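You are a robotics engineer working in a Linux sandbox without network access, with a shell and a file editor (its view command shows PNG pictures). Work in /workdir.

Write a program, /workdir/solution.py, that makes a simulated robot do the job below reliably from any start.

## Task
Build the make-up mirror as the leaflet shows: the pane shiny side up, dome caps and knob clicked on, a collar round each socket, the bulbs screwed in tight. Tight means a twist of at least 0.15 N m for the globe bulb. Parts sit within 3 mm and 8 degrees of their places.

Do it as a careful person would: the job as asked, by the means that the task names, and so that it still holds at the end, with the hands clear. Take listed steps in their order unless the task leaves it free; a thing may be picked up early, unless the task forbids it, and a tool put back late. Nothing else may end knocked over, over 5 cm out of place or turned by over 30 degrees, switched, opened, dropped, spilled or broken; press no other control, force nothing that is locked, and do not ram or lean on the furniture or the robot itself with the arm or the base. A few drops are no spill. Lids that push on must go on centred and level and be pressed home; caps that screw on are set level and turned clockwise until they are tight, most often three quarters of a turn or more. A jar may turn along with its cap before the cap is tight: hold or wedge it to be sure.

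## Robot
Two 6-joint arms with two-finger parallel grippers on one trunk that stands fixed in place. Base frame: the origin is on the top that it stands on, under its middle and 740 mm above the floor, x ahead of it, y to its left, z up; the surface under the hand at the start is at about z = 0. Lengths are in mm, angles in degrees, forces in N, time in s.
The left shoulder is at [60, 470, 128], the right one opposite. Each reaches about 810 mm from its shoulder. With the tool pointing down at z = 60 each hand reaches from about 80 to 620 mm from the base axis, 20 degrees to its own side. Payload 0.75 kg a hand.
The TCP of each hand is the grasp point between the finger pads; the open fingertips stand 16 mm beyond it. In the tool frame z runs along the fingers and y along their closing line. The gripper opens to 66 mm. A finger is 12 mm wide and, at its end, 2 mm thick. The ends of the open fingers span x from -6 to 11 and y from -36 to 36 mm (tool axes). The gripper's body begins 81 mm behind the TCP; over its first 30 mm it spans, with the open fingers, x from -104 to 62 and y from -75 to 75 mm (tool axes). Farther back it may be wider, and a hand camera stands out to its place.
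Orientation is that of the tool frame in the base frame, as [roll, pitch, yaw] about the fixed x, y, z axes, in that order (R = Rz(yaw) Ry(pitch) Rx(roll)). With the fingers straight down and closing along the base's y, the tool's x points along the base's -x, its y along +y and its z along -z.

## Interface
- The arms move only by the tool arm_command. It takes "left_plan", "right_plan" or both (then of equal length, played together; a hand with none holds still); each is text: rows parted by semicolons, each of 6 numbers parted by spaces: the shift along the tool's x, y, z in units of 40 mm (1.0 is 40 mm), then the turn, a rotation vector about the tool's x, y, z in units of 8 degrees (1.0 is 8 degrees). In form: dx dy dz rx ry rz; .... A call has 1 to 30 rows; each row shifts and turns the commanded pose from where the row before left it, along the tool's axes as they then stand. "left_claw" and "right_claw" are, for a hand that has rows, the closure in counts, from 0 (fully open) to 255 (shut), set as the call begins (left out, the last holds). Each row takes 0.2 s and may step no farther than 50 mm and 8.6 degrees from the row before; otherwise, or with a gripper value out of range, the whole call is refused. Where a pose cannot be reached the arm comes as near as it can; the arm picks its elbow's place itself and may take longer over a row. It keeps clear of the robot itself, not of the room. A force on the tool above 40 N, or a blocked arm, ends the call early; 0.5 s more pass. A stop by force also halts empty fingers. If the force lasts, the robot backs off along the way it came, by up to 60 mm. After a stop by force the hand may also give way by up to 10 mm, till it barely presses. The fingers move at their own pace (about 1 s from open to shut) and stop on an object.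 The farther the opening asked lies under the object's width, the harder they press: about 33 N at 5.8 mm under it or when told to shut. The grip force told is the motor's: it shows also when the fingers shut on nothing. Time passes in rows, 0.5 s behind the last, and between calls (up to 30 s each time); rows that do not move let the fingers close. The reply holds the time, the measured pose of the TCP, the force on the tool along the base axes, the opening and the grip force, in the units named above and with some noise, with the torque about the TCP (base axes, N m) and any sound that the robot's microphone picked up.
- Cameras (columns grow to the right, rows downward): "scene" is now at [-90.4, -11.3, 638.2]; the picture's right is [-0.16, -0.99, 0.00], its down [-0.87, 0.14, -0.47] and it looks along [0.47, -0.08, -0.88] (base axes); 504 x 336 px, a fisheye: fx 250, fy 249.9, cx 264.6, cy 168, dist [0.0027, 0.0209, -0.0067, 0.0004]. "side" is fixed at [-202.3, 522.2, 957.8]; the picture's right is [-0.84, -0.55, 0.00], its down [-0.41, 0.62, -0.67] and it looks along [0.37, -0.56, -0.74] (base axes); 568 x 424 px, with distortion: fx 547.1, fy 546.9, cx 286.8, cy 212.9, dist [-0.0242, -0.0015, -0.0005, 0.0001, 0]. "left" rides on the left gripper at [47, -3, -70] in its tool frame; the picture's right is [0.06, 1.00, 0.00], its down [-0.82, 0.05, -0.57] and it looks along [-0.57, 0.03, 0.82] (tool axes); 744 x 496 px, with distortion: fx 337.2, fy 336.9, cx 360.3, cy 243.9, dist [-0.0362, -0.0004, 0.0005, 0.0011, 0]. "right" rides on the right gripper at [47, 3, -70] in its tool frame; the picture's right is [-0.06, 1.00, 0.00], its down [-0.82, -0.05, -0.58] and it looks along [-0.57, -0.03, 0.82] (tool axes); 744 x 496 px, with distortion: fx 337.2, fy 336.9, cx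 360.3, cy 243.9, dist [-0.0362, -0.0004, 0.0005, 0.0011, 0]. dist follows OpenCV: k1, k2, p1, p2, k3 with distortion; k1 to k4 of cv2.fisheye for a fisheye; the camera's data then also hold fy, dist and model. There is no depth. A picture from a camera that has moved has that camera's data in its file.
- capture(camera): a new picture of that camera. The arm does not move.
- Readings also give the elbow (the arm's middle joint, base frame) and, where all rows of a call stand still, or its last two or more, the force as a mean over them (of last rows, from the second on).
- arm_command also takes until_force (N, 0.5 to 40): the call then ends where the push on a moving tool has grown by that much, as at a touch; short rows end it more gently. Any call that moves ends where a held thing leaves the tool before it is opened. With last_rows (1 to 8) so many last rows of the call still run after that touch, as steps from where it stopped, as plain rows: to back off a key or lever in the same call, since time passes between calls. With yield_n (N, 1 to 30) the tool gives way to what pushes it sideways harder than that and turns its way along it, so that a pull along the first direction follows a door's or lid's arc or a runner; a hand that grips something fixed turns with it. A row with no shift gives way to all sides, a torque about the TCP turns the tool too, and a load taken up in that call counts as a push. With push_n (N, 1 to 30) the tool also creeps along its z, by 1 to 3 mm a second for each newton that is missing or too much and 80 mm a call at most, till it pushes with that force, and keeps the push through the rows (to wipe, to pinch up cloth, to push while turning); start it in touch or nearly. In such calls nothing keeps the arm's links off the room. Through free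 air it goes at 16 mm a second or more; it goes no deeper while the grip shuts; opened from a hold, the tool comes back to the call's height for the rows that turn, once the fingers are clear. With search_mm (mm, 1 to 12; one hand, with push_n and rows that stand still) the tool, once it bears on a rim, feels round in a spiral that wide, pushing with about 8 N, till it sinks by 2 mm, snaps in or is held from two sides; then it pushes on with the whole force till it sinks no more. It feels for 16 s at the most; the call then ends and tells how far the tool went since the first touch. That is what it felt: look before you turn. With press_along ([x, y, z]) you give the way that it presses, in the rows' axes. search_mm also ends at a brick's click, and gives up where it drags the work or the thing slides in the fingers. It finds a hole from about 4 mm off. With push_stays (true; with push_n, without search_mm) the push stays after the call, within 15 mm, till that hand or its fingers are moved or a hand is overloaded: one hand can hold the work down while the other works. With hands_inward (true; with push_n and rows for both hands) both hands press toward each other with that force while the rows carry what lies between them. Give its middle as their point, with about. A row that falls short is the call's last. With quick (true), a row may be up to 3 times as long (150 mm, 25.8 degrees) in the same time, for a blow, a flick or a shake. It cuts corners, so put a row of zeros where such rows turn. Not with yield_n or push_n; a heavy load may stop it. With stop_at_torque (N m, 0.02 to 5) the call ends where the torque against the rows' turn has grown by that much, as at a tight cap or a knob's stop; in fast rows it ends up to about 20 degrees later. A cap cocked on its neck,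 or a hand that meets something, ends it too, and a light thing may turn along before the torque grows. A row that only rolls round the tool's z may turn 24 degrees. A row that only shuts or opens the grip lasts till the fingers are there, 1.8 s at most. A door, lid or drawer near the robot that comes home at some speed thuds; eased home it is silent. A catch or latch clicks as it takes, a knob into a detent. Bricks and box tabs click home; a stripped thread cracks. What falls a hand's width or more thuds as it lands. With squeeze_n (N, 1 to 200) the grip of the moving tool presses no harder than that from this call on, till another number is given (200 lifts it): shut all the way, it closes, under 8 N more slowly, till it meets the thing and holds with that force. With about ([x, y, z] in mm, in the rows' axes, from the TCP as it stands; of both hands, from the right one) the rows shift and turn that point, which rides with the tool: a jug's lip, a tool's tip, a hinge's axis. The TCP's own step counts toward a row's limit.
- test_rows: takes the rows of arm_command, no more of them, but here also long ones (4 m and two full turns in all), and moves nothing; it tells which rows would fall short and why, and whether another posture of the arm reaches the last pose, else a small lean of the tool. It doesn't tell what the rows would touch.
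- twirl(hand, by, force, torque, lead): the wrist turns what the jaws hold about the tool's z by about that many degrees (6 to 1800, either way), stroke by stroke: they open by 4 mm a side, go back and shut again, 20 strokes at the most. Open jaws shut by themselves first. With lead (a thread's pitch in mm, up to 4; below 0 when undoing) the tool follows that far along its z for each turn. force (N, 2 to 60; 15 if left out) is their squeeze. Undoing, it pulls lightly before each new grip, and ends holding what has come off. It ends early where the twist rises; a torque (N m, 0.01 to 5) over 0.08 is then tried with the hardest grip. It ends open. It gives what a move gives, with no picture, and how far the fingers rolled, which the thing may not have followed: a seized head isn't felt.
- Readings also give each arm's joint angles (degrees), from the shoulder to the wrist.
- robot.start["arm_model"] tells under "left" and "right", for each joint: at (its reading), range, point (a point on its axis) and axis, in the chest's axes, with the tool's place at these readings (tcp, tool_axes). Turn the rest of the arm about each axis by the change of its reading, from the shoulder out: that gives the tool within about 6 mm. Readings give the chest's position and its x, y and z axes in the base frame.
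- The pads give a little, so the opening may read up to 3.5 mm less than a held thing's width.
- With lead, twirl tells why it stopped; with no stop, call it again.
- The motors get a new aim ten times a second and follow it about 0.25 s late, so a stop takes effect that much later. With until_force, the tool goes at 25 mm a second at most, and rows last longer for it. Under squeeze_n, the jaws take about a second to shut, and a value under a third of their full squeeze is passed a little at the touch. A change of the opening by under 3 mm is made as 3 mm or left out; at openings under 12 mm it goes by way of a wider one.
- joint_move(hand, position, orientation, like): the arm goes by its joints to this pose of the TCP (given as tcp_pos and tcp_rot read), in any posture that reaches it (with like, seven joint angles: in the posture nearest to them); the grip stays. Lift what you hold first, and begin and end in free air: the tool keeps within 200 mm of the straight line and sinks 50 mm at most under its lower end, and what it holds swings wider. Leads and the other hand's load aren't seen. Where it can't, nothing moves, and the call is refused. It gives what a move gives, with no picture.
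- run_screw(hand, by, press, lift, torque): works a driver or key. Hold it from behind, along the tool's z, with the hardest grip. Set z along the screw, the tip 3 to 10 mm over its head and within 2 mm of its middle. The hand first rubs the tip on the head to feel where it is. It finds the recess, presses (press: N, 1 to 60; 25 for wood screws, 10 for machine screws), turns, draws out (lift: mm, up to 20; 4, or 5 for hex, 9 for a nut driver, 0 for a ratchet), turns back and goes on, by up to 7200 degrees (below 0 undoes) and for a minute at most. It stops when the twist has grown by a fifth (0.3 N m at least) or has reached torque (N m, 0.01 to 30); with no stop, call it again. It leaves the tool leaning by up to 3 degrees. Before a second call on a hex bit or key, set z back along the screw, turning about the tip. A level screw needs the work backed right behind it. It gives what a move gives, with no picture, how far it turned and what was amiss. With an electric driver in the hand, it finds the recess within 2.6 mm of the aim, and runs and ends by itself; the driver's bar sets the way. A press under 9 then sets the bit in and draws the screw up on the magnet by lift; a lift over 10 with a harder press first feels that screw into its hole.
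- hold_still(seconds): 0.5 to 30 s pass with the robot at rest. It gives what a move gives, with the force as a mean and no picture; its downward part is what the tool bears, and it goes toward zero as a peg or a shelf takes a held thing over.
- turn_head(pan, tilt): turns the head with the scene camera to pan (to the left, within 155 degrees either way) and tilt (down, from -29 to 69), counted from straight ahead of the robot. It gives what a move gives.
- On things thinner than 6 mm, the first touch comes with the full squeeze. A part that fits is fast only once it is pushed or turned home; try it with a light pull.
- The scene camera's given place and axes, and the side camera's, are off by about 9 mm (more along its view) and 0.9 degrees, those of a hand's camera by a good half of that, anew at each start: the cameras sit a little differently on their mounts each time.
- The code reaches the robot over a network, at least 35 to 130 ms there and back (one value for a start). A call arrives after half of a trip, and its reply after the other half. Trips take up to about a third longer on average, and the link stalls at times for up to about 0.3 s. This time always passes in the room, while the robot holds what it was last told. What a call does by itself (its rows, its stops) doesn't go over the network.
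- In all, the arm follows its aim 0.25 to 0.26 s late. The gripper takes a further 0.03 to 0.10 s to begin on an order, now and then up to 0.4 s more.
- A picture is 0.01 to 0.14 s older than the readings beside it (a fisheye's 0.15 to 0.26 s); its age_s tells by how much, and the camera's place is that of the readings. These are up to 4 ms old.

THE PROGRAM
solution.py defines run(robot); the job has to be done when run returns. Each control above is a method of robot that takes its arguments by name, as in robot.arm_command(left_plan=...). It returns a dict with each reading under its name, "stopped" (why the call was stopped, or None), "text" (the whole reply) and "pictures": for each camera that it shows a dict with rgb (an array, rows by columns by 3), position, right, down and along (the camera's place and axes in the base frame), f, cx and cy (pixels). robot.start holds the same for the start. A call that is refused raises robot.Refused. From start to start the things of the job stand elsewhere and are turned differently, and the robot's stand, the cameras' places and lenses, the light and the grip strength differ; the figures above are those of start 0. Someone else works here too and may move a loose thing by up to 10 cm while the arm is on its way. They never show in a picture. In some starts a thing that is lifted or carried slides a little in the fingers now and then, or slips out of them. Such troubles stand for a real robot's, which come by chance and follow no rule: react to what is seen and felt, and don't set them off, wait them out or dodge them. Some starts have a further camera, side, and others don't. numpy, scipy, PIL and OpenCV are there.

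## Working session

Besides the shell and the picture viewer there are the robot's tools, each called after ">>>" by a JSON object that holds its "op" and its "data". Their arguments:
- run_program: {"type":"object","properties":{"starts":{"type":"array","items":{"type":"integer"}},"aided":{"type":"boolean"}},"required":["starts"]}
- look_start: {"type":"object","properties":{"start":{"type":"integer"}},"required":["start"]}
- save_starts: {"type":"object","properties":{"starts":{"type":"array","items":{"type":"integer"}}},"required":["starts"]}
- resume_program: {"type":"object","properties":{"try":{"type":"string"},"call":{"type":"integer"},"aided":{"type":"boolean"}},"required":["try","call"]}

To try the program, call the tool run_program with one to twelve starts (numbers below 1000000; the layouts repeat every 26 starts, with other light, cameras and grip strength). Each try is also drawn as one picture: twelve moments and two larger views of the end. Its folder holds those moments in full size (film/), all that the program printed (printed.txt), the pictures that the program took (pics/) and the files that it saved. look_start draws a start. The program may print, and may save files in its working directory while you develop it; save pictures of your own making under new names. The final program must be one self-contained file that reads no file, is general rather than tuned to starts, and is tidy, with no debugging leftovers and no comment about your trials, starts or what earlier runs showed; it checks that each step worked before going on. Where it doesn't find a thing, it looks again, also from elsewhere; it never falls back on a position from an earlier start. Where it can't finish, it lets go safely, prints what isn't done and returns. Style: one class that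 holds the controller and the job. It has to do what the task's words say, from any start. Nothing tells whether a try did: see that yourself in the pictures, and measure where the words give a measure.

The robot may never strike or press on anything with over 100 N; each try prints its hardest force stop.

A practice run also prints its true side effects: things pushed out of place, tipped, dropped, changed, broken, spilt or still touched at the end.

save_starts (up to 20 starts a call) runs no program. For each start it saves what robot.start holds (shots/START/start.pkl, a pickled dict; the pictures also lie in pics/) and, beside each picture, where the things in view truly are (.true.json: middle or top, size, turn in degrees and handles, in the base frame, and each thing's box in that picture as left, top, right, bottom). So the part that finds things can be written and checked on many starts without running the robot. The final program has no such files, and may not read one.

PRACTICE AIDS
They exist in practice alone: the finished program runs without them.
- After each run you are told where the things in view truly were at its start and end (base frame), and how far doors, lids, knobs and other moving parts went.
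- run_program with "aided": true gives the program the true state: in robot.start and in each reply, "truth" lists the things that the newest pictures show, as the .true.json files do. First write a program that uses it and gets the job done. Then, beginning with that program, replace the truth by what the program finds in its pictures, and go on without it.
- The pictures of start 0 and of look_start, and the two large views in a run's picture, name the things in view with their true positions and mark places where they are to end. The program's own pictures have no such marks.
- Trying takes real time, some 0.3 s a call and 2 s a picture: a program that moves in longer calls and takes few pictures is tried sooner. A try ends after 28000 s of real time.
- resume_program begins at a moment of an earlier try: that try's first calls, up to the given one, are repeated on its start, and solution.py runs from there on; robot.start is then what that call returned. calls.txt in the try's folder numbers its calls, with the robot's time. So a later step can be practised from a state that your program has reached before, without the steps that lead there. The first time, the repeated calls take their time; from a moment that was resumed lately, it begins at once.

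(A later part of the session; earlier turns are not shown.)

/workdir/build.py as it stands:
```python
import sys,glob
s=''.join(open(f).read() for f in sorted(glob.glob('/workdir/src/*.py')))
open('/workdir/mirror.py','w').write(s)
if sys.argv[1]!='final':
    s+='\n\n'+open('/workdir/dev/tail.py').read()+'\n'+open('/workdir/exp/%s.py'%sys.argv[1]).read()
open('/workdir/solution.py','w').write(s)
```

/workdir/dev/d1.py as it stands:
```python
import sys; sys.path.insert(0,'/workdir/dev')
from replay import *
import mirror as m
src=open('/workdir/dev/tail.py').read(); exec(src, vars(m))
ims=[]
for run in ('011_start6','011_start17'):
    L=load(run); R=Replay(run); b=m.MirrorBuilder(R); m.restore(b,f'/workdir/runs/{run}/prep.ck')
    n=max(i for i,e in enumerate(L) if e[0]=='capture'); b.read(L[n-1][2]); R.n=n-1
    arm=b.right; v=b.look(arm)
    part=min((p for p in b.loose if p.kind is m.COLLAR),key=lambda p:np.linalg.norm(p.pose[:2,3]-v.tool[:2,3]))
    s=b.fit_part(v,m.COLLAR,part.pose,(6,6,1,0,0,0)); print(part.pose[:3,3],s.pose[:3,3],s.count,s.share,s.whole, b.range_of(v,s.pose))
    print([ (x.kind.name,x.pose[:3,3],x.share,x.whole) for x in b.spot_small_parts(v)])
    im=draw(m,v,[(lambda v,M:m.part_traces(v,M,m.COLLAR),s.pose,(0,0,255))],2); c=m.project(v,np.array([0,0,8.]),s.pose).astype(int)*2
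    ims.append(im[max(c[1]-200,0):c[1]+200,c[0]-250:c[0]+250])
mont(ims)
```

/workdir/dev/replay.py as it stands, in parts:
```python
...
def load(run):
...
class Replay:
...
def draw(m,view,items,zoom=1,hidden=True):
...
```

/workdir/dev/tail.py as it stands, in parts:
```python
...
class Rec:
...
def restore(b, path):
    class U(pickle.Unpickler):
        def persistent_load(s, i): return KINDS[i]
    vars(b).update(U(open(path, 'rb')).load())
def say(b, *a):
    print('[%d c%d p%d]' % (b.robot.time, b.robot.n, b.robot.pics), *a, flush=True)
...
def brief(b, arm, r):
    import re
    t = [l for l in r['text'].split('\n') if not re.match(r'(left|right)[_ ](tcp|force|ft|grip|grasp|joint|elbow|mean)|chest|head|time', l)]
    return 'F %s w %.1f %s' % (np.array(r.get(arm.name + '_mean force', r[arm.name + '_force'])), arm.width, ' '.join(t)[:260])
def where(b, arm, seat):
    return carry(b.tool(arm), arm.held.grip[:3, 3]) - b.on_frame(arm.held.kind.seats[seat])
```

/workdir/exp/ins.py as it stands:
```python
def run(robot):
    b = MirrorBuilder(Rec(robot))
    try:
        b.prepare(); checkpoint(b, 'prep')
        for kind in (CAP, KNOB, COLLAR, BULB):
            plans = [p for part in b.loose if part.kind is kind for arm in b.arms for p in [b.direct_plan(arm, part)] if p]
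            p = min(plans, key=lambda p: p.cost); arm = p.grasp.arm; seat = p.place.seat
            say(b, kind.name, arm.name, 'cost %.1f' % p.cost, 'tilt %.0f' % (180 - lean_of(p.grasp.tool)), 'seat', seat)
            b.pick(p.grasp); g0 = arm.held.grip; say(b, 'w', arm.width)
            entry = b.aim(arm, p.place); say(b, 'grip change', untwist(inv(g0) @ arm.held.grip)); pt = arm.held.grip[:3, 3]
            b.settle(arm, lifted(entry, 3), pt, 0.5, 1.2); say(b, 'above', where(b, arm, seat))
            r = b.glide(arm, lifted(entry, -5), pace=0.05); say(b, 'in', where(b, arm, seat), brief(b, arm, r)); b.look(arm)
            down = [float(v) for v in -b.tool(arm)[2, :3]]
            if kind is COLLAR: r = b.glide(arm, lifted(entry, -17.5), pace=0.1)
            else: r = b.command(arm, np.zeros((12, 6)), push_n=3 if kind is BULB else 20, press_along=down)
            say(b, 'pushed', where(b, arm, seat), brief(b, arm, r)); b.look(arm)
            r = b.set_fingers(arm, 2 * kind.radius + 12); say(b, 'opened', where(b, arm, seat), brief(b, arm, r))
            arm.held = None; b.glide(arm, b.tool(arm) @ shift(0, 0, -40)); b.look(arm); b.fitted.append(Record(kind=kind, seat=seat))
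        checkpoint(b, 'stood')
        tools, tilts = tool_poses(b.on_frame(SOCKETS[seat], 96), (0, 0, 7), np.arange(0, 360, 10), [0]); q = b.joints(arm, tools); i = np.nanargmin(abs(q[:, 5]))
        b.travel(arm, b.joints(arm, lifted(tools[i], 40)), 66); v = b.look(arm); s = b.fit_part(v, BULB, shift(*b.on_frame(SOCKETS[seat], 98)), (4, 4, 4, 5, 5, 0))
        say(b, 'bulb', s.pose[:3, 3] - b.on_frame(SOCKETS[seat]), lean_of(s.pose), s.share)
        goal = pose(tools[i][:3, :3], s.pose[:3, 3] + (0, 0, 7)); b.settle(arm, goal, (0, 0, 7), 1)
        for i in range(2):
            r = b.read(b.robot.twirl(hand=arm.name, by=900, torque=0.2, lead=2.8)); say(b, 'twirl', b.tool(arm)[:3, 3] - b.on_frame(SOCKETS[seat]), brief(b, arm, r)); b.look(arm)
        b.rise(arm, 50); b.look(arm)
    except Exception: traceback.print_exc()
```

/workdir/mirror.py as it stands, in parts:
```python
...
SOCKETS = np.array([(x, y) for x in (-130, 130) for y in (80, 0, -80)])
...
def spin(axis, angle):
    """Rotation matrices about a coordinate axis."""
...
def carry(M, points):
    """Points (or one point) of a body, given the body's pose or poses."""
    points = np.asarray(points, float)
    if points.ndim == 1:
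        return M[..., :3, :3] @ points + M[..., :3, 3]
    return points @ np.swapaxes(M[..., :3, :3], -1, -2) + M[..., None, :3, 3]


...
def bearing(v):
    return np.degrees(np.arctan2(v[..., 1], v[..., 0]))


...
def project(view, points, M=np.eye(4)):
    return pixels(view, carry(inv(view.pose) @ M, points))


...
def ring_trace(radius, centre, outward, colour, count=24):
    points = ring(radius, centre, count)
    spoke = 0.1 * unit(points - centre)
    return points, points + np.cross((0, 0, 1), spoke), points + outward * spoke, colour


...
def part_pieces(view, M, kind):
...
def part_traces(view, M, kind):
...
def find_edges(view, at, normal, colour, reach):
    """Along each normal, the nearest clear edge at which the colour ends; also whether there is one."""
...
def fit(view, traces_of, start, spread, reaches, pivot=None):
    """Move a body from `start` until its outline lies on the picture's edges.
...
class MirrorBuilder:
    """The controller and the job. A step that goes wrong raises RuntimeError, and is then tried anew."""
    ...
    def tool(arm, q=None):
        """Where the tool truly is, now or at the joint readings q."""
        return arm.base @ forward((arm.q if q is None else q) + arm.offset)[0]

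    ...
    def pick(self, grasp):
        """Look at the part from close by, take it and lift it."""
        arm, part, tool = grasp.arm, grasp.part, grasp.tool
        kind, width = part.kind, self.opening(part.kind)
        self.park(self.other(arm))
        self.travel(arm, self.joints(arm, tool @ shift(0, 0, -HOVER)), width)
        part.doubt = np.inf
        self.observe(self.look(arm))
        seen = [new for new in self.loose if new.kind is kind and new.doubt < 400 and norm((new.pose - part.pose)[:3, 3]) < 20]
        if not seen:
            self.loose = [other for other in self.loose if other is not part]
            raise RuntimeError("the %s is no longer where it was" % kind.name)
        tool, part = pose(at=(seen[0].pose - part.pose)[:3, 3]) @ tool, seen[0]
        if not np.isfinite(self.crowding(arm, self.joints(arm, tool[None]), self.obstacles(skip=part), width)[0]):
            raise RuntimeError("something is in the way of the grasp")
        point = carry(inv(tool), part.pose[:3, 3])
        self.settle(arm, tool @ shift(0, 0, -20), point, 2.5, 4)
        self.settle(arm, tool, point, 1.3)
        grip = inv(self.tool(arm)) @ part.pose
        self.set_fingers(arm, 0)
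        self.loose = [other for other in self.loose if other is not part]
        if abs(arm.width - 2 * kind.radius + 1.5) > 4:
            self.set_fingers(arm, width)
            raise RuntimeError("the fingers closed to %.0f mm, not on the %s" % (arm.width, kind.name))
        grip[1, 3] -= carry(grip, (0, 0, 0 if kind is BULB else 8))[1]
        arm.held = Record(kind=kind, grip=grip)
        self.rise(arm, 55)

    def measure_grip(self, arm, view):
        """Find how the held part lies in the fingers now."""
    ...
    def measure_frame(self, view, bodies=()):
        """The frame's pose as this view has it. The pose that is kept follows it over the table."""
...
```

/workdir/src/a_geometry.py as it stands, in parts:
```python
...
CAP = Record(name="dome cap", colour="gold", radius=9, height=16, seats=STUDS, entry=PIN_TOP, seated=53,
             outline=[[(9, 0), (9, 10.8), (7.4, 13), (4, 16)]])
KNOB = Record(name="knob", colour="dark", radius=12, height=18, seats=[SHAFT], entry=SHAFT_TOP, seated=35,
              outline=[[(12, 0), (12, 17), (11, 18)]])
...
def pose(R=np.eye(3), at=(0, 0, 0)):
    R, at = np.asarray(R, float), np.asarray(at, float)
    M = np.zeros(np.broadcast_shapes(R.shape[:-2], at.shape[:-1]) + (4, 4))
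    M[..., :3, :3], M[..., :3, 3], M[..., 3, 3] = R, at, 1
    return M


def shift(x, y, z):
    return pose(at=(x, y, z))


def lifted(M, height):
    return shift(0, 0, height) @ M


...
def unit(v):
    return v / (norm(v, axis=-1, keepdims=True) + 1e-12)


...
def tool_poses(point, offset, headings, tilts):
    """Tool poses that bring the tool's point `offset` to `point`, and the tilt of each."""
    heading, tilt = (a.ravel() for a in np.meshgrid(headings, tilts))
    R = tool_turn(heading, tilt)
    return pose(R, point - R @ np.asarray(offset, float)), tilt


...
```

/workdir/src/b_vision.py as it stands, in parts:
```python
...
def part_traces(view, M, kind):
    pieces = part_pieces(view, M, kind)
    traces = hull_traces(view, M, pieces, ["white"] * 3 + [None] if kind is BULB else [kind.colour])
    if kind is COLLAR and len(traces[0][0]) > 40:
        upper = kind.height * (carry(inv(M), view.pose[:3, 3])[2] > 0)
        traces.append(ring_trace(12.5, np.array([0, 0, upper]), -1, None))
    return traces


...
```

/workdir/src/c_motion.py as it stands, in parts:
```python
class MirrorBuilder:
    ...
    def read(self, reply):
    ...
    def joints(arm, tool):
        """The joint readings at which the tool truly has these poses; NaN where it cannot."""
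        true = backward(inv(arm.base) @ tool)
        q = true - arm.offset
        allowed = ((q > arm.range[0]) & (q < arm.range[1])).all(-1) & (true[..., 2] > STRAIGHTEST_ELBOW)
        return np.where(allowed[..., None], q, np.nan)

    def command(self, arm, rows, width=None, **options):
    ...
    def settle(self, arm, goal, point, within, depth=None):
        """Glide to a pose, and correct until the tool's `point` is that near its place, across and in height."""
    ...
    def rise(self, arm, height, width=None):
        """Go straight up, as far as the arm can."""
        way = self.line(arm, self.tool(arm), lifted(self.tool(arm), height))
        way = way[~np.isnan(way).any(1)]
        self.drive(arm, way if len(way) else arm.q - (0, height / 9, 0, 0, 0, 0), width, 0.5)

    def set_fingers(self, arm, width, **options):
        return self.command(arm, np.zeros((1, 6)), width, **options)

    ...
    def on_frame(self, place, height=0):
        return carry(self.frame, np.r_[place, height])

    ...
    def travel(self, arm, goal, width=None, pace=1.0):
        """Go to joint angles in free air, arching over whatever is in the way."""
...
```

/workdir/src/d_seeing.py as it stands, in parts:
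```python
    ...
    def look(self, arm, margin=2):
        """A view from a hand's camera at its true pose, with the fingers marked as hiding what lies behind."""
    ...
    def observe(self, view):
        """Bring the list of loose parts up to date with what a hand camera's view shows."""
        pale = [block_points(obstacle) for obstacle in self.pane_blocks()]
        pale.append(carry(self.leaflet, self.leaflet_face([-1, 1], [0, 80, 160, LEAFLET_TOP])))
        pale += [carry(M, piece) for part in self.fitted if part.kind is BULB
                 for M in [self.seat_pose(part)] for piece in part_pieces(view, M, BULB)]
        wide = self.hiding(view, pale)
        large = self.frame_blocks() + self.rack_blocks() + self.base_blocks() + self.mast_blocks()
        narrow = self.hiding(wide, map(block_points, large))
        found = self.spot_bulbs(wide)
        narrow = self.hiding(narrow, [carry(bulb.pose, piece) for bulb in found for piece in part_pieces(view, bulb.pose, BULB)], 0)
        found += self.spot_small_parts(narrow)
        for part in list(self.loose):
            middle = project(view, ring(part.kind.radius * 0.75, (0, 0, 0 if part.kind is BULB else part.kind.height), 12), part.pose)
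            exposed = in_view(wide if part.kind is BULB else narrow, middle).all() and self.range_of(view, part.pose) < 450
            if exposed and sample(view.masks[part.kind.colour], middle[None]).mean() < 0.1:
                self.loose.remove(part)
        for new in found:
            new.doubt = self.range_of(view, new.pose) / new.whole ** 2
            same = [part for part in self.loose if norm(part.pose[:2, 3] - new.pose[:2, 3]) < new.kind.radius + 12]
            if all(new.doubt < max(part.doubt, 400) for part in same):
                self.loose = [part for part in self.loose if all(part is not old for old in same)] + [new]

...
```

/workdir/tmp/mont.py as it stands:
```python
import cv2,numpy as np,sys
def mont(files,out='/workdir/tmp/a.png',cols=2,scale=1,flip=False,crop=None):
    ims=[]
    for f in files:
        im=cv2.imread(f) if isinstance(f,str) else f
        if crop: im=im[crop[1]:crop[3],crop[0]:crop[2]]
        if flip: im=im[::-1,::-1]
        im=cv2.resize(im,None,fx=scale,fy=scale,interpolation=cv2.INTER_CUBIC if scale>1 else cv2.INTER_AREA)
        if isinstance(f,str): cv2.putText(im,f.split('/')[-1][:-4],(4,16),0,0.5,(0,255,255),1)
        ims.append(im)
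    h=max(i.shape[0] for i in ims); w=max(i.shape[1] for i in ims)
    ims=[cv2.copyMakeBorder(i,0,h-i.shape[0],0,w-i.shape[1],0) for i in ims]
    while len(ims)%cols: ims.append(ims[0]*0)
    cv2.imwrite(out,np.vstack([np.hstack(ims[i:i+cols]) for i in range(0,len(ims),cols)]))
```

View /workdir/tmp/a.png

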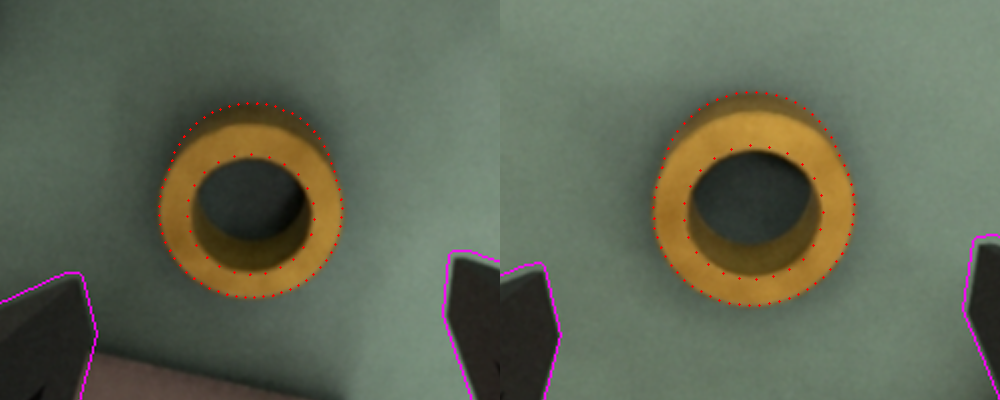

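```bash
cd /workdir && cat >> dev/d1.py <<'E'
for r in (11.2,11.4,11.5,11.6,11.8,12):
    def tr(v,M): return m.part_traces(v,M,m.COLLAR)[:1]+[m.ring_trace(r,np.array([0,0,16]),-1,None),m.ring_trace(18,np.array([0,0,16]),1,None)]
    s2=m.fit(v,tr,s.pose,(6,6,3,0,0,0),(4,3,2,2))
    out=[]
    for points,ahead,away,colour in tr(v,s2.pose):
        at=m.project(v,points,s2.pose); normal=m.unit(m.project(v,ahead,s2.pose)-at)@[[0,-1],[1,0]]; normal*=np.sign((normal*(m.project(v,away,s2.pose)-at)).sum(1))[:,None]
        f,c=m.find_edges(v,at,normal,colour,3); d=((f-at)*normal).sum(1)[c]; out.append((round(d.mean(),2),round(d.std(),2)))
    print(r,s2.pose[:3,3],s2.count,s2.share,out)
E
python dev/d1.py
```

```text
[ 265.5  -176.36   -0.23] [ 264.48 -174.25   -0.98] 57 0.6477272727272727 0.6477272727272727 150.80588854844746
[]
[ 430.67 -501.46   -0.21] [ 430.98 -501.42   -1.19] 57 0.6477272727272727 0.6477272727272727 139.74424325151284
[]
11.2 [ 431.01 -501.41   -1.26] 79 0.7053571428571429 [(np.float64(-0.04), np.float64(0.24)), (np.float64(-1.67), np.float64(0.36)), (np.float64(-0.11), np.float64(0.21))]
11.4 [ 431.   -501.41   -1.26] 84 0.75 [(np.float64(-0.03), np.float64(0.26)), (np.float64(-1.22), np.float64(0.43)), (np.float64(-0.11), np.float64(0.21))]
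11.5 [ 430.99 -501.43   -1.2 ] 94 0.8392857142857143 [(np.float64(-0.05), np.float64(0.25)), (np.float64(-0.96), np.float64(0.43)), (np.float64(-0.12), np.float64(0.21))]
11.6 [ 430.98 -501.43   -1.18] 103 0.9196428571428571 [(np.float64(-0.07), np.float64(0.27)), (np.float64(-0.63), np.float64(0.42)), (np.float64(-0.14), np.float64(0.25))]
11.8 [ 431.03 -501.39   -1.32] 102 0.9107142857142857 [(np.float64(-0.02), np.float64(0.27)), (np.float64(-0.16), np.float64(0.41)), (np.float64(-0.06), np.float64(0.2))]
12 [ 431.05 -501.36   -1.44] 104 0.9285714285714286 [(np.float64(0.06), np.float64(0.25)), (np.float64(0.38), np.float64(0.42)), (np.float64(-0.03), np.float64(0.18))]
```

```bash
cd /workdir && sed -i 's/ring_trace(12.5, /ring_trace(11.9, /' src/b_vision.py && python - <<'E'
s=open('src/d_seeing.py').read()
s=s.replace("                self.loose.remove(part)\n","                self.loose = [other for other in self.loose if other is not part]\n")
open('src/d_seeing.py','w').write(s)
s=open('exp/ins.py').read()
s=s.replace("""            say(b, 'pushed', where(b, arm, seat), brief(b, arm, r)); b.look(arm)
""","""            say(b, 'pushed', where(b, arm, seat), brief(b, arm, r)); b.look(arm)
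            if kind in (CAP, KNOB):
                r = b.command(arm, np.zeros((6, 6)), push_n=1, press_along=down, **({'yield_n': 1} if kind is KNOB else {})); say(b, 'relieved', where(b, arm, seat), brief(b, arm, r))
""").replace("if kind in (CAP, KNOB)","if kind is CAP or kind is KNOB")
open('exp/ins.py','w').write(s)
E
python build.py ins
```

```text
(no output)
```

>>> {"op": "run_program", "data": {"starts": [6,17]}}

```text
start 6: the program ran to its end; ended at 267 s after 157 calls; force stops 0; side effects: none; picture: runs/012_start6/film.png
truly, at the start (base frame, mm): mirror frame middle [345.0, 50.0, 31.0], turned -90.0 degrees; mirror pane middle [415.0, 349.0, 33.0], turned -74.0 degrees; socket collar middle [86.0, -333.0, 8.0], turned -109.0 degrees; socket collar middle [256.0, -173.0, 8.0], turned -25.0 degrees; socket collar middle [159.0, -312.0, 8.0], turned -91.0 degrees; socket collar middle [82.0, -105.0, 8.0], turned 63.0 degrees; socket collar middle [220.0, -270.0, 8.0], turned 169.0 degrees; socket collar middle [268.0, -442.0, 8.0], turned -78.0 degrees; dome cap middle [124.0, 303.0, 8.0], turned 8.0 degrees; dome cap middle [358.0, 253.0, 8.0], turned -151.0 degrees; dome cap middle [530.0, 171.0, 8.0], turned -19.0 degrees; dome cap middle [330.0, 486.0, 8.0], turned -158.0 degrees; dimmer knob middle [507.0, 251.0, 9.0], turned -17.0 degrees; globe bulb middle [321.0, -215.0, 18.0], turned -114.0 degrees; globe bulb middle [625.0, -304.0, 18.0], turned 107.0 degrees; globe bulb middle [96.0, -238.0, 18.0], turned -73.0 degrees
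truly, at the end (base frame, mm): mirror frame middle [345.0, 50.0, 31.0], turned -90.0 degrees; mirror pane middle [415.0, 349.0, 33.0], turned -74.0 degrees; socket collar middle [86.0, -333.0, 8.0], turned -109.0 degrees; socket collar middle [264.0, -78.0, 53.0], turned -15.0 degrees; socket collar middle [159.0, -312.0, 8.0], turned -91.0 degrees; socket collar middle [82.0, -105.0, 8.0], turned 63.0 degrees; socket collar middle [220.0, -270.0, 8.0], turned 169.0 degrees; socket collar middle [268.0, -442.0, 8.0], turned -78.0 degrees; dome cap middle [124.0, 303.0, 8.0], turned 8.0 degrees; dome cap middle [530.0, 171.0, 8.0], turned -19.0 degrees; dome cap middle [292.0, 116.0, 61.0], turned 143.0 degrees; dimmer knob middle [247.0, 50.0, 44.0], turned -66.0 degrees; globe bulb middle [321.0, -215.0, 18.0], turned -114.0 degrees; globe bulb middle [625.0, -304.0, 18.0], turned 107.0 degrees; globe bulb middle [96.0, -238.0, 18.0], turned -73.0 degrees; globe bulb middle [503.0, -473.0, 18.0], turned -136.0 degrees
[113 c66 p31] checkpoint prep
[113 c66 p31] dome cap left cost 1.5 tilt 0 seat 0
[122 c72 p32] w 16.7
[125 c74 p33] grip change [-0.46 -0.6   1.68 -0.32  0.09 -0.  ]
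[128 c76 p33] above [ 0.12  0.33 65.06]
[130 c77 p33] in [-0.45 -0.44 57.66] F [ 0.61 -1.15  4.44] w 16.7 
[133 c79 p34] pushed [ 0.49 -0.28 51.33] F [-3.8   6.49 20.56] w 16.7 heard: snap
[135 c81 p35] relieved [ 0.43 -0.24 51.5 ] F [-3.55  7.48  2.73] w 16.7 
[136 c82 p35] opened [-0.16 -0.69 51.92] F [-2.15  4.52  0.91] w 29.6 
[137 c84 p36] knob left cost 1.4 tilt 0 seat 0
[147 c90 p37] w 22.8
[150 c92 p38] grip change [-0.21 -0.37  1.29  0.05 -0.21 -0.  ]
[158 c98 p38] above [ 0.2   0.07 49.96]
[160 c99 p38] in [ 0.12 -0.25 44.8 ] F [-0.77  1.54  7.73] w 22.8 
[163 c101 p39] pushed [-0.37 -0.34 33.8 ] F [-2.99  5.93 18.7 ] w 22.4 heard: snap
[165 c103 p40] relieved [-0.47 -0.3  33.88] F [-1.45  2.26  6.46] w 22.3 
[166 c104 p40] opened [ 0.56 -0.84 32.16] F [ 2.04 -5.71  3.14] w 36.4 
[167 c106 p41] collar right cost 1.2 tilt 0 seat 5
[181 c113 p42] w 33.8
[183 c115 p43] grip change [ 0.38 -0.85  1.7  -0.31  0.24  0.  ]
[189 c120 p43] above [ 0.08 -0.13 53.47]
[191 c121 p43] in [ 0.28  1.87 49.33] F [ 2.89  4.61 13.19] w 33.8 
[194 c123 p44] pushed [ 0.03  3.63 42.15] F [ 0.59  2.19 22.3 ] w 33.8 
[195 c125 p45] opened [-0.94  0.04 29.74] F [0.84 2.15 9.75] w 47.8 
[196 c127 p46] bulb right cost 2.5 tilt 36 seat 3
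[205 c133 p47] w 43.2
[210 c135 p48] grip change [-1.19 -0.06  0.21 -0.99 -0.46 -2.07]
[217 c141 p48] above [ -1.18  -0.   109.56]
[219 c142 p48] in [  0.6    0.4  105.56] F [1.28 0.84 5.14] w 43.2 
[223 c144 p49] pushed [ 1.43 -0.   99.35] F [0.54 0.85 6.67] w 43.2 
[224 c146 p50] opened [ 1.43 -0.   99.25] F [1.74 1.94 0.2 ] w 57.1 
[226 c148 p51] checkpoint stood
[229 c150 p52] bulb [ 1.03  0.76 99.27] 0.15953562259903245 0.9354838709677419
[260 c152 p52] twirl [  1.93   0.62 151.37] F [ 0.2 -1.2 -2.2] w 65.6 stopped: the force on the tool changed by as much as was asked; the commanded pose is now the measured one fingers rolled: 150.0 strokes: 2
[265 c154 p53] twirl [  1.43   0.26 154.45] F [1.01 0.48 1.5 ] w 0.0 fingers rolled: 0.0 strokes: 0 stopped: the jaws are shut, and hold nothing

start 17: the program ran to its end; ended at 182 s after 121 calls; force stops 0; side effects: none; picture: runs/012_start17/film.png
truly, at the start (base frame, mm): mirror frame middle [338.0, 16.0, 31.0], turned -90.0 degrees; mirror pane middle [383.0, 312.0, 33.0], turned -91.0 degrees; socket collar middle [429.0, -504.0, 8.0], turned -123.0 degrees; socket collar middle [238.0, -347.0, 8.0], turned -74.0 degrees; socket collar middle [201.0, -444.0, 8.0], turned 105.0 degrees; socket collar middle [156.0, -284.0, 8.0], turned -143.0 degrees; socket collar middle [126.0, -201.0, 8.0], turned 23.0 degrees; socket collar middle [264.0, -268.0, 8.0], turned 159.0 degrees; dome cap middle [131.0, 269.0, 8.0], turned 37.0 degrees; dome cap middle [259.0, 370.0, 8.0], turned 57.0 degrees; dome cap middle [126.0, 7.0, 8.0], turned -104.0 degrees; dome cap middle [159.0, 132.0, 8.0], turned 144.0 degrees; dimmer knob middle [187.0, 460.0, 9.0], turned 24.0 degrees; globe bulb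 middle [552.0, -346.0, 18.0], turned 163.0 degrees; globe bulb middle [393.0, -320.0, 48.0], turned -90.0 degrees; globe bulb middle [303.0, -497.0, 18.0], turned -50.0 degrees
truly, at the end (base frame, mm): mirror frame middle [338.0, 16.0, 31.0], turned -90.0 degrees; mirror pane middle [383.0, 312.0, 33.0], turned -91.0 degrees; socket collar middle [339.0, -110.0, 53.0], turned -70.0 degrees; socket collar middle [238.0, -347.0, 8.0], turned -74.0 degrees; socket collar middle [201.0, -444.0, 8.0], turned 105.0 degrees; socket collar middle [156.0, -284.0, 8.0], turned -143.0 degrees; socket collar middle [126.0, -201.0, 8.0], turned 23.0 degrees; socket collar middle [264.0, -268.0, 8.0], turned 159.0 degrees; dome cap middle [131.0, 269.0, 8.0], turned 37.0 degrees; dome cap middle [285.0, 82.0, 61.0], turned 27.0 degrees; dome cap middle [126.0, 7.0, 8.0], turned -104.0 degrees; dome cap middle [159.0, 132.0, 8.0], turned 144.0 degrees; dimmer knob middle [240.0, 16.0, 44.0], turned 14.0 degrees; globe bulb middle [552.0, -346.0, 18.0], turned 163.0 degrees; globe bulb middle [393.0, -320.0, 48.0], turned -90.0 degrees; globe bulb middle [303.0, -497.0, 18.0], turned -50.0 degrees
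[86 c52 p24] checkpoint prep
[86 c52 p24] dome cap left cost 1.9 tilt 0 seat 0
[96 c59 p25] w 16.8
[99 c61 p26] grip change [-0.26 -0.01  0.73 -0.05 -0.   -0.  ]
[106 c67 p26] above [-0.49 -0.23 64.74]
[108 c68 p26] in [ 0.41 -0.75 58.43] F [ 0.99 -2.71  5.12] w 16.8 
[111 c70 p27] pushed [ 1.81 -1.82 48.24] F [-1.41  1.46 19.2 ] w 16.8 heard: snap
[113 c72 p28] relieved [ 1.85 -1.72 48.17] F [-3.46  5.34  4.85] w 16.8 
[115 c73 p28] opened [ 1.85 -1.83 48.17] F [-1.72  2.82 -0.55] w 29.8 
[116 c75 p29] knob left cost 4.0 tilt 40 seat 0
[126 c81 p30] w 22.8
[130 c83 p31] grip change [-0.92 -0.02 -0.31 -0.08  1.72  0.07]
[137 c89 p31] above [ 0.16 -0.49 51.13]
[139 c90 p31] in [-0.36  0.17 44.57] F [ 11.82 -16.99  10.94] w 22.8 
[142 c92 p32] pushed [-1.53 -0.3  33.69] F [ 5.91 -6.71 18.58] w 22.8 heard: snap
[144 c94 p33] relieved [-1.43 -0.32 33.79] F [ 1.89 -2.47 10.02] w 22.8 
[145 c95 p33] opened [-0.73  0.86 28.29] F [  8.45 -13.48   3.61] w 35.8 
[147 c97 p34] collar right cost 1.3 tilt 0 seat 4
[164 c107 p35] w 34.8
[167 c109 p36] grip change [ 0.57  0.43  0.87 -0.45  0.59  0.  ]
[171 c112 p36] above [-0.19 -0.14 52.53]
[173 c113 p36] in [ 0.93  1.   49.25] F [2.35 2.13 9.31] w 34.8 
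[175 c115 p37] pushed [ 0.13  3.63 41.06] F [ 2.89  4.62 18.18] w 34.2 
[176 c117 p38] opened [-1.65  0.08 30.76] F [1.59 2.54 7.48] w 48.2 
[178 c119 p39] bulb right cost 2.1 tilt 36 seat 5
Traceback (most recent call last):
  File "solution.py", line 1265, in run
    b.pick(p.grasp); g0 = arm.held.grip; say(b, 'w', arm.width)
    ~~~~~~^^^^^^^^^
  File "solution.py", line 1146, in pick
    raise RuntimeError("the %s is no longer where it was" % kind.name)
RuntimeError: the bulb is no longer where it was
```

```bash
cd /workdir && ls runs/012_start6/pics/*.png | tail -12 && python -c "
import sys,glob; sys.path.insert(0,'tmp')
from mont import mont
f=sorted(glob.glob('runs/012_start6/pics/*.png'))
mont(f[-12:],cols=4,crop=(160,100,600,440),scale=0.9)"; tail -20 runs/012_start6/calls.txt | cut -c1-200
```

```text
runs/012_start6/pics/148_right.png
runs/012_start6/pics/150_right.png
runs/012_start6/pics/153_right.png
runs/012_start6/pics/155_right.png
runs/012_start6/pics/162_right.png
runs/012_start6/pics/171_right.png
runs/012_start6/pics/173_right.png
runs/012_start6/pics/177_right.png
runs/012_start6/pics/179_right.png
runs/012_start6/pics/183_right.png
runs/012_start6/pics/185_right.png
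runs/012_start6/pics/187_right.png
138 214.0 s arm_command
139 215.4 s arm_command
140 216.8 s arm_command
141 217.9 s arm_command
142 219.9 s arm_command
143 220.0 s capture
144 223.0 s arm_command
145 223.1 s capture
146 224.9 s arm_command
147 226.5 s arm_command
148 226.6 s capture
149 229.2 s arm_command
150 229.2 s capture
151 230.8 s arm_command
152 260.5 s twirl
153 260.5 s capture
154 265.0 s twirl
155 265.1 s capture
156 266.5 s arm_command
157 266.6 s capture
```

View /workdir/tmp/a.png

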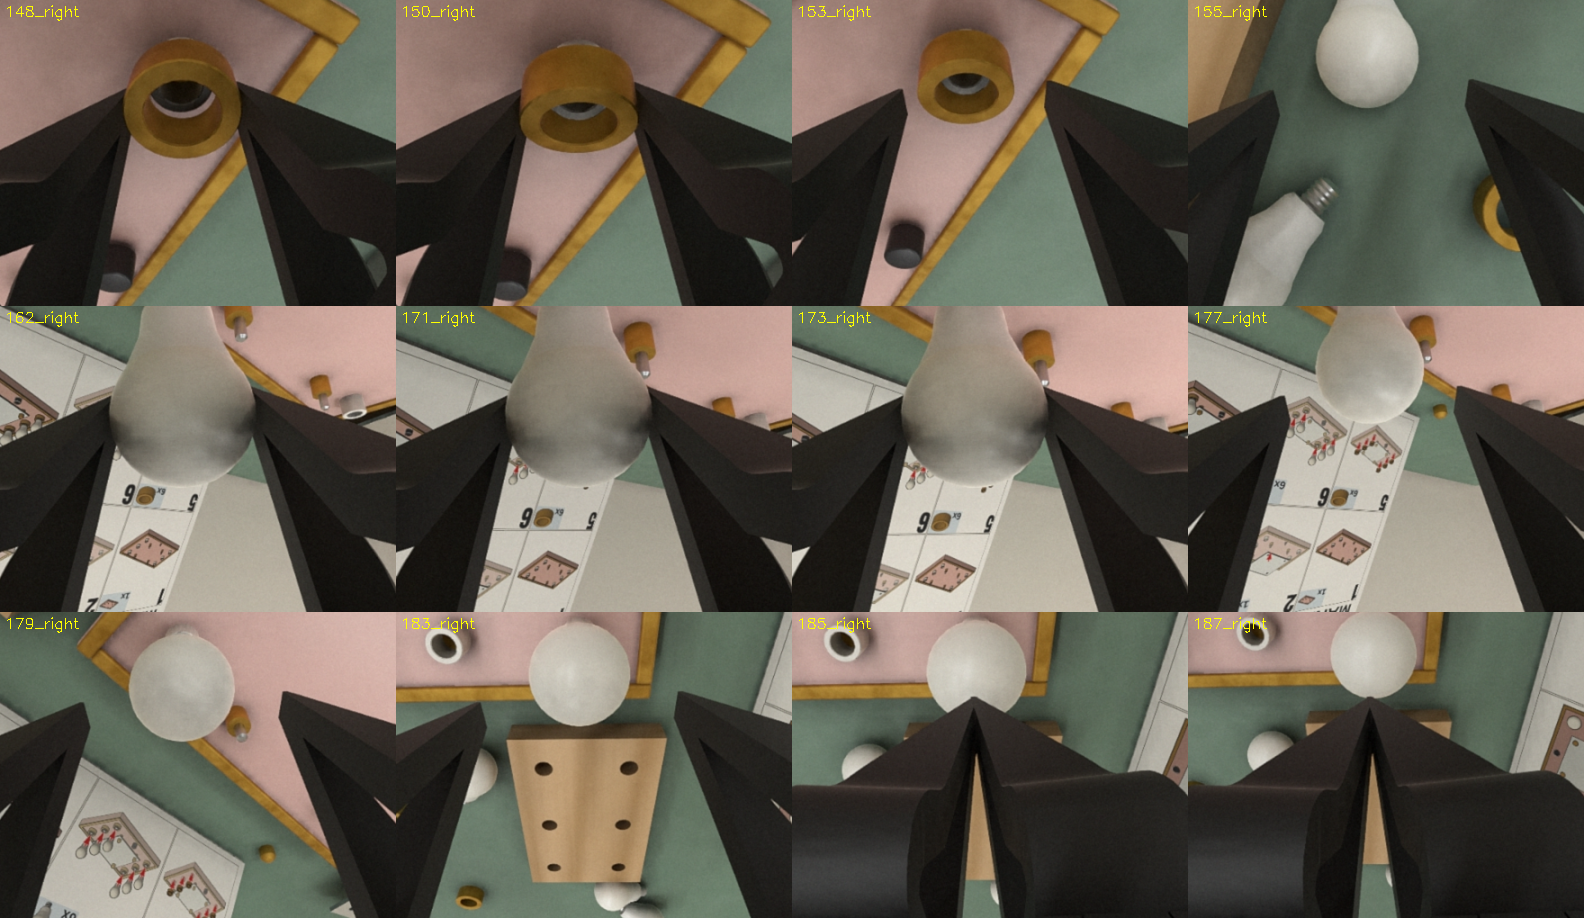

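View /workdir/runs/012_start6/film.png

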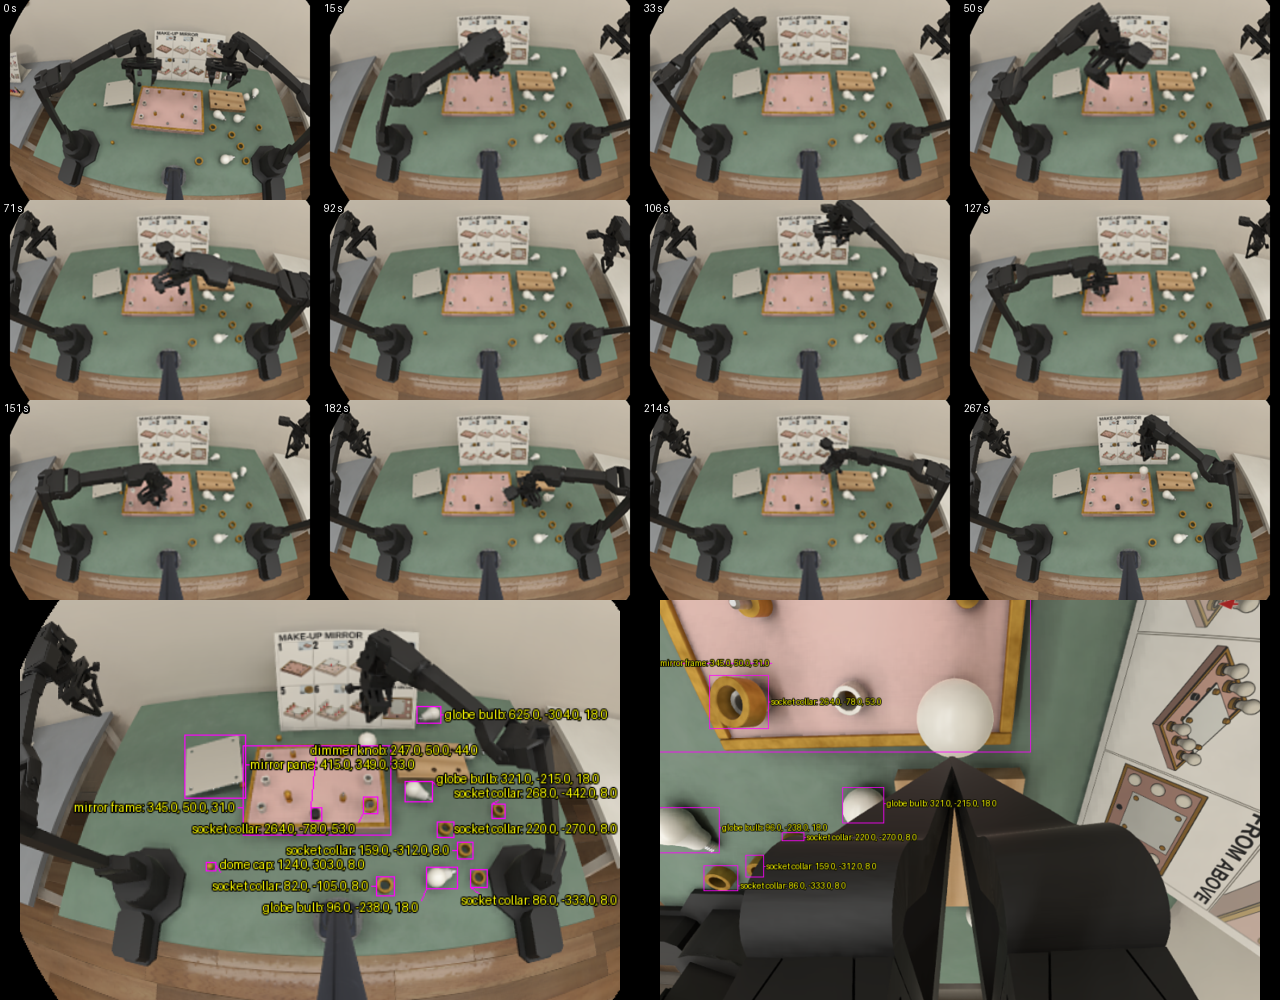

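```bash
cd /workdir && cat > dev/d2.py <<'E'
import sys; sys.path.insert(0,'/workdir/dev')
from replay import *
import mirror as m
src=open('/workdir/dev/tail.py').read(); exec(src, vars(m))
L=load('012_start6')
for i in (151,152): print(L[i][0],{k:v for k,v in L[i][1].items()}); print(L[i][2]['text'])
print(L[152][2].keys())
ims=[]
for run,ns in (('012_start6',(115,122)),('012_start17',(109,114))):
    L=load(run); R=Replay(run); b=m.MirrorBuilder(R); m.restore(b,f'/workdir/runs/{run}/prep.ck')
    for n in ns:
        assert L[n][0]=='capture'
        b.read(L[n-1][2]); R.n=n-1; arm=b.right; v=b.look(arm)
        if n==ns[0]:
            grip=m.pose(m.spin(1,180),(3.8,0,21.2))
        arm.held=m.Record(kind=m.COLLAR,grip=grip)
        h=b.measure_grip(arm,v); h=b.measure_grip(arm,v); grip=arm.held.grip
        f=b.measure_frame(v,[m.carry(h.pose,p) for p in m.part_pieces(v,h.pose,m.COLLAR)])
        k=np.linalg.norm(m.carry(f.pose,np.c_[m.SOCKETS,[50]*6])-h.pose[:3,3],axis=1).argmin()
        print(run,n,'grip',grip[:3,3],grip[:3,2],h.count,h.share,'frame',f.pose[:3,3],m.bearing(f.pose[:3,0]),f.pose[:3,2]*57,f.count,f.share,'rel',v.tool[:3,:3].T@(h.pose[:3,3]-m.carry(f.pose,np.r_[m.SOCKETS[k],50])))
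        im=draw(m,v,[(lambda v,M:m.part_traces(v,M,m.COLLAR)+[m.ring_trace(11.9,np.zeros(3),-1,None)],h.pose,(0,0,255)),(m.frame_traces,f.pose,(0,255,0))],2,False)
        ims.append(im[100:600,450:1050])
mont(ims)
E
python dev/d2.py
```

```text
arm_command {'right_plan': '0.00959 0.02439 0.34129 -0.03773 0.06287 -0.00333; -0.03760 -0.03671 0.50116 -0.01321 0.01792 0.02228; -0.01625 -0.00016 0.20032 -0.00507 0.00716 0.00086; -0.00000 0.00000 0.00000 0.00000 0.00000 0.00000; -0.00000 0.00000 0.00000 0.00000 0.00000 0.00000'}
time: 230.8
left_tcp_pos: [343.2, 532.6, 342.6]
left_tcp_rot: [-174.4, -1.2, -64.5]
left_force: [1.2, -0.4, 0.4]
left_mean force: [1.11, 0.06, 0.3]
left_ft_torque: [-0.01, 0.02, -0.01]
left_gripper_width: 36.4
left_grasp_force: 0.0
left_joint angles: [-12.4, -13.0, 0.0, 81.9, 0.0, 105.4, 103.1]
left_elbow: [50.9, 468.0, 434.0]
right_tcp_pos: [429.6, -85.0, 106.5]
right_tcp_rot: [-179.6, -2.3, -131.8]
right_force: [0.7, 1.4, 4.8]
right_mean force: [1.32, 2.03, 5.05]
right_ft_torque: [-0.31, 0.13, 0.02]
right_gripper_width: 66.0
right_grasp_force: 0.0
right_joint angles: [46.4, 41.0, 0.0, 50.8, -0.5, 90.5, -1.9]
right_elbow: [227.2, -295.0, 314.9]
right joints allow a turn about the tool's z of: [170.0, -170.0]
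chest position: [0.1, -0.2, 128.1]
chest axes: [[1.0, 0.0, 0.0], [0.0, 1.0, 0.0], [0.0, 0.0, 1.0]]
head pan, tilt: [0.1, 58.0]
twirl {'hand': 'right', 'by': 900, 'torque': 0.2, 'lead': 2.8}
time: 260.5
left_tcp_pos: [343.4, 532.4, 343.2]
left_tcp_rot: [-174.4, -1.2, -64.5]
left_force: [-0.6, -0.3, -0.6]
left_ft_torque: [-0.03, 0.01, -0.02]
left_gripper_width: 36.4
left_grasp_force: 0.1
left_joint angles: [-12.4, -13.1, 0.0, 81.9, 0.0, 105.4, 103.1]
left_elbow: [49.8, 467.9, 434.1]
right_tcp_pos: [430.5, -85.3, 151.0]
right_tcp_rot: [-178.1, 2.1, 91.5]
right_force: [0.2, -1.2, -2.2]
right_ft_torque: [0.2, -0.23, -0.01]
right_gripper_width: 65.6
right_grasp_force: 0.1
right_joint angles: [46.1, 42.5, 0.0, 39.5, -0.2, 100.7, 134.6]
right_elbow: [231.0, -292.0, 309.1]
chest position: [0.1, -0.2, 128.1]
chest axes: [[1.0, 0.0, 0.0], [0.0, 1.0, 0.0], [0.0, 0.0, 1.0]]
head pan, tilt: [0.1, 58.0]
stopped: the force on the tool changed by as much as was asked; the commanded pose is now the measured one
fingers rolled: 150.0
strokes: 2
dict_keys(['stopped', 'text', 'time', 'left_tcp_pos', 'left_tcp_rot', 'left_force', 'left_ft_torque', 'left_gripper_width', 'left_grasp_force', 'left_joint angles', 'left_elbow', 'right_tcp_pos', 'right_tcp_rot', 'right_force', 'right_ft_torque', 'right_gripper_width', 'right_grasp_force', 'right_joint angles', 'right_elbow', 'chest position', 'chest axes', 'head pan, tilt', 'fingers rolled', 'strokes', 'pictures'])
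012_start6 115 grip [ 5.41 -0.07 18.63] [-0.07 -0.   -1.  ] 47 0.6811594202898551 frame [350.64  48.76   0.12] -89.18229859603723 [ 0.03 -0.02 57.  ] 83 0.9431818181818182 rel [  3.61   0.67 -24.89]
012_start6 122 grip [ 5.24 -0.02 18.95] [-0.04 -0.01 -1.  ] 50 0.7142857142857143 frame [350.42  48.53   0.26] -89.15517191698434 [ 0.05  0.07 57.  ] 88 0.9361702127659575 rel [-2.1   0.28  0.92]
012_start17 109 grip [ 3.22  0.06 20.39] [-0.01  0.   -1.  ] 46 0.6666666666666666 frame [339.51  18.75   0.09] -89.5497721765882 [ 0.11 -0.01 57.  ] 267 0.8018018018018018 rel [ -1.91   0.82 -22.39]
012_start17 114 grip [ 3.18  0.07 20.44] [ 0.  0. -1.] 48 0.6956521739130435 frame [339.38  19.08  -0.01] -89.55910008691795 [ 0.06 -0.08 57.  ] 145 0.8333333333333334 rel [-2.02 -1.07  0.4 ]
```

View /workdir/tmp/a.png

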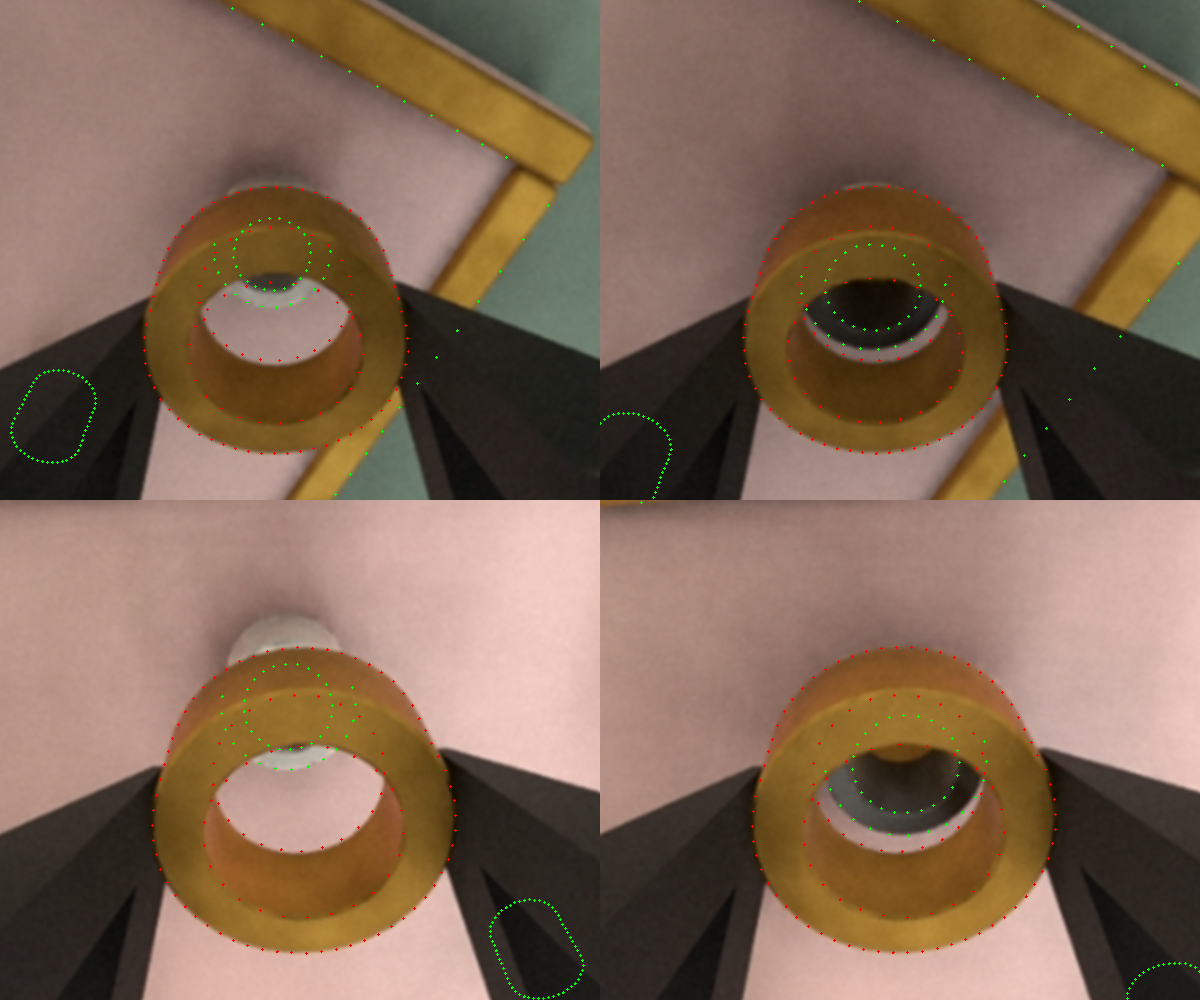

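```bash
cd /workdir && cat >> dev/tail.py <<'E'
def resumed(robot, path):
    b = object.__new__(MirrorBuilder); restore(b, '/workdir/runs/' + path + '.ck'); b.robot = Rec(robot)
    b.left, b.right = b.arms
    b.read(robot.start if 'left_tcp_pos' in robot.start else robot.hold_still(seconds=0.5)); return b
E
cat > exp/screw.py <<'E'
def run(robot):
    b = resumed(robot, '012_start6/stood'); arm = b.right; seat = 3
    try:
        S = b.on_frame(SOCKETS[seat])
        def see(tag):
            v = b.look(arm); s = fit(v, globe_traces, shift(*b.on_frame(SOCKETS[seat], 96)), (4, 4, 6, 0, 0, 0), (12, 8, 4, 2, 2))
            say(b, tag, 'globe', s.pose[:3, 3] - S, s.count, '%.2f' % s.share); return s.pose[:3, 3]
        tools, tilts = tool_poses(b.on_frame(SOCKETS[seat], 96), (0, 0, 7), np.arange(0, 360, 10), [0]); q = b.joints(arm, tools); i = np.nanargmin(abs(q[:, 5] + 160))
        b.travel(arm, b.joints(arm, lifted(tools[i], 40)), 66); c = see('hover')
        for stroke in range(5):
            goal = pose(tools[i][:3, :3], c + (0, 0, 4)); b.settle(arm, goal, (0, 0, 4), 0.7, 1.5)
            r = b.set_fingers(arm, 0, squeeze_n=15); r = b.command(arm, np.zeros((3, 6)))
            say(b, 'gripped', b.tool(arm)[:3, 3] - S, arm.q[5], brief(b, arm, r), r['right_grasp_force'], r['right_ft_torque'])
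            stop = None
            for k in range(4):
                rows = np.tile([0, 0, 2.8 * 10 / 360 / 40, 0, 0, 10 / 8], (8, 1))
                r = b.command(arm, rows, stop_at_torque=0.2)
                say(b, ' roll', b.tool(arm)[:3, 3] - S, '%.0f' % arm.q[5], brief(b, arm, r), r['right_ft_torque'])
                if r['stopped']: stop = 1; break
            if stop:
                for k in range(3):
                    r = b.command(arm, np.array([[0, 0, 0, 0, 0, 2 / 8]] + [[0] * 6] * 3)); say(b, ' more', '%.1f' % arm.q[5], brief(b, arm, r), r['right_ft_torque'])
            r = b.set_fingers(arm, 58); say(b, 'opened', b.tool(arm)[:3, 3] - S, '%.1f' % arm.q[5], r['right_ft_torque']); c = see('open')
            if stop: break
            back = arm.q[5] + 160; n = int(back / 23.5) + 1
            r = b.command(arm, np.tile([0, 0, 0, 0, 0, -back / n / 8], (n, 1)))
        b.rise(arm, 50); see('end')
    except Exception: traceback.print_exc()
E
python build.py screw
```

```text
(no output)
```

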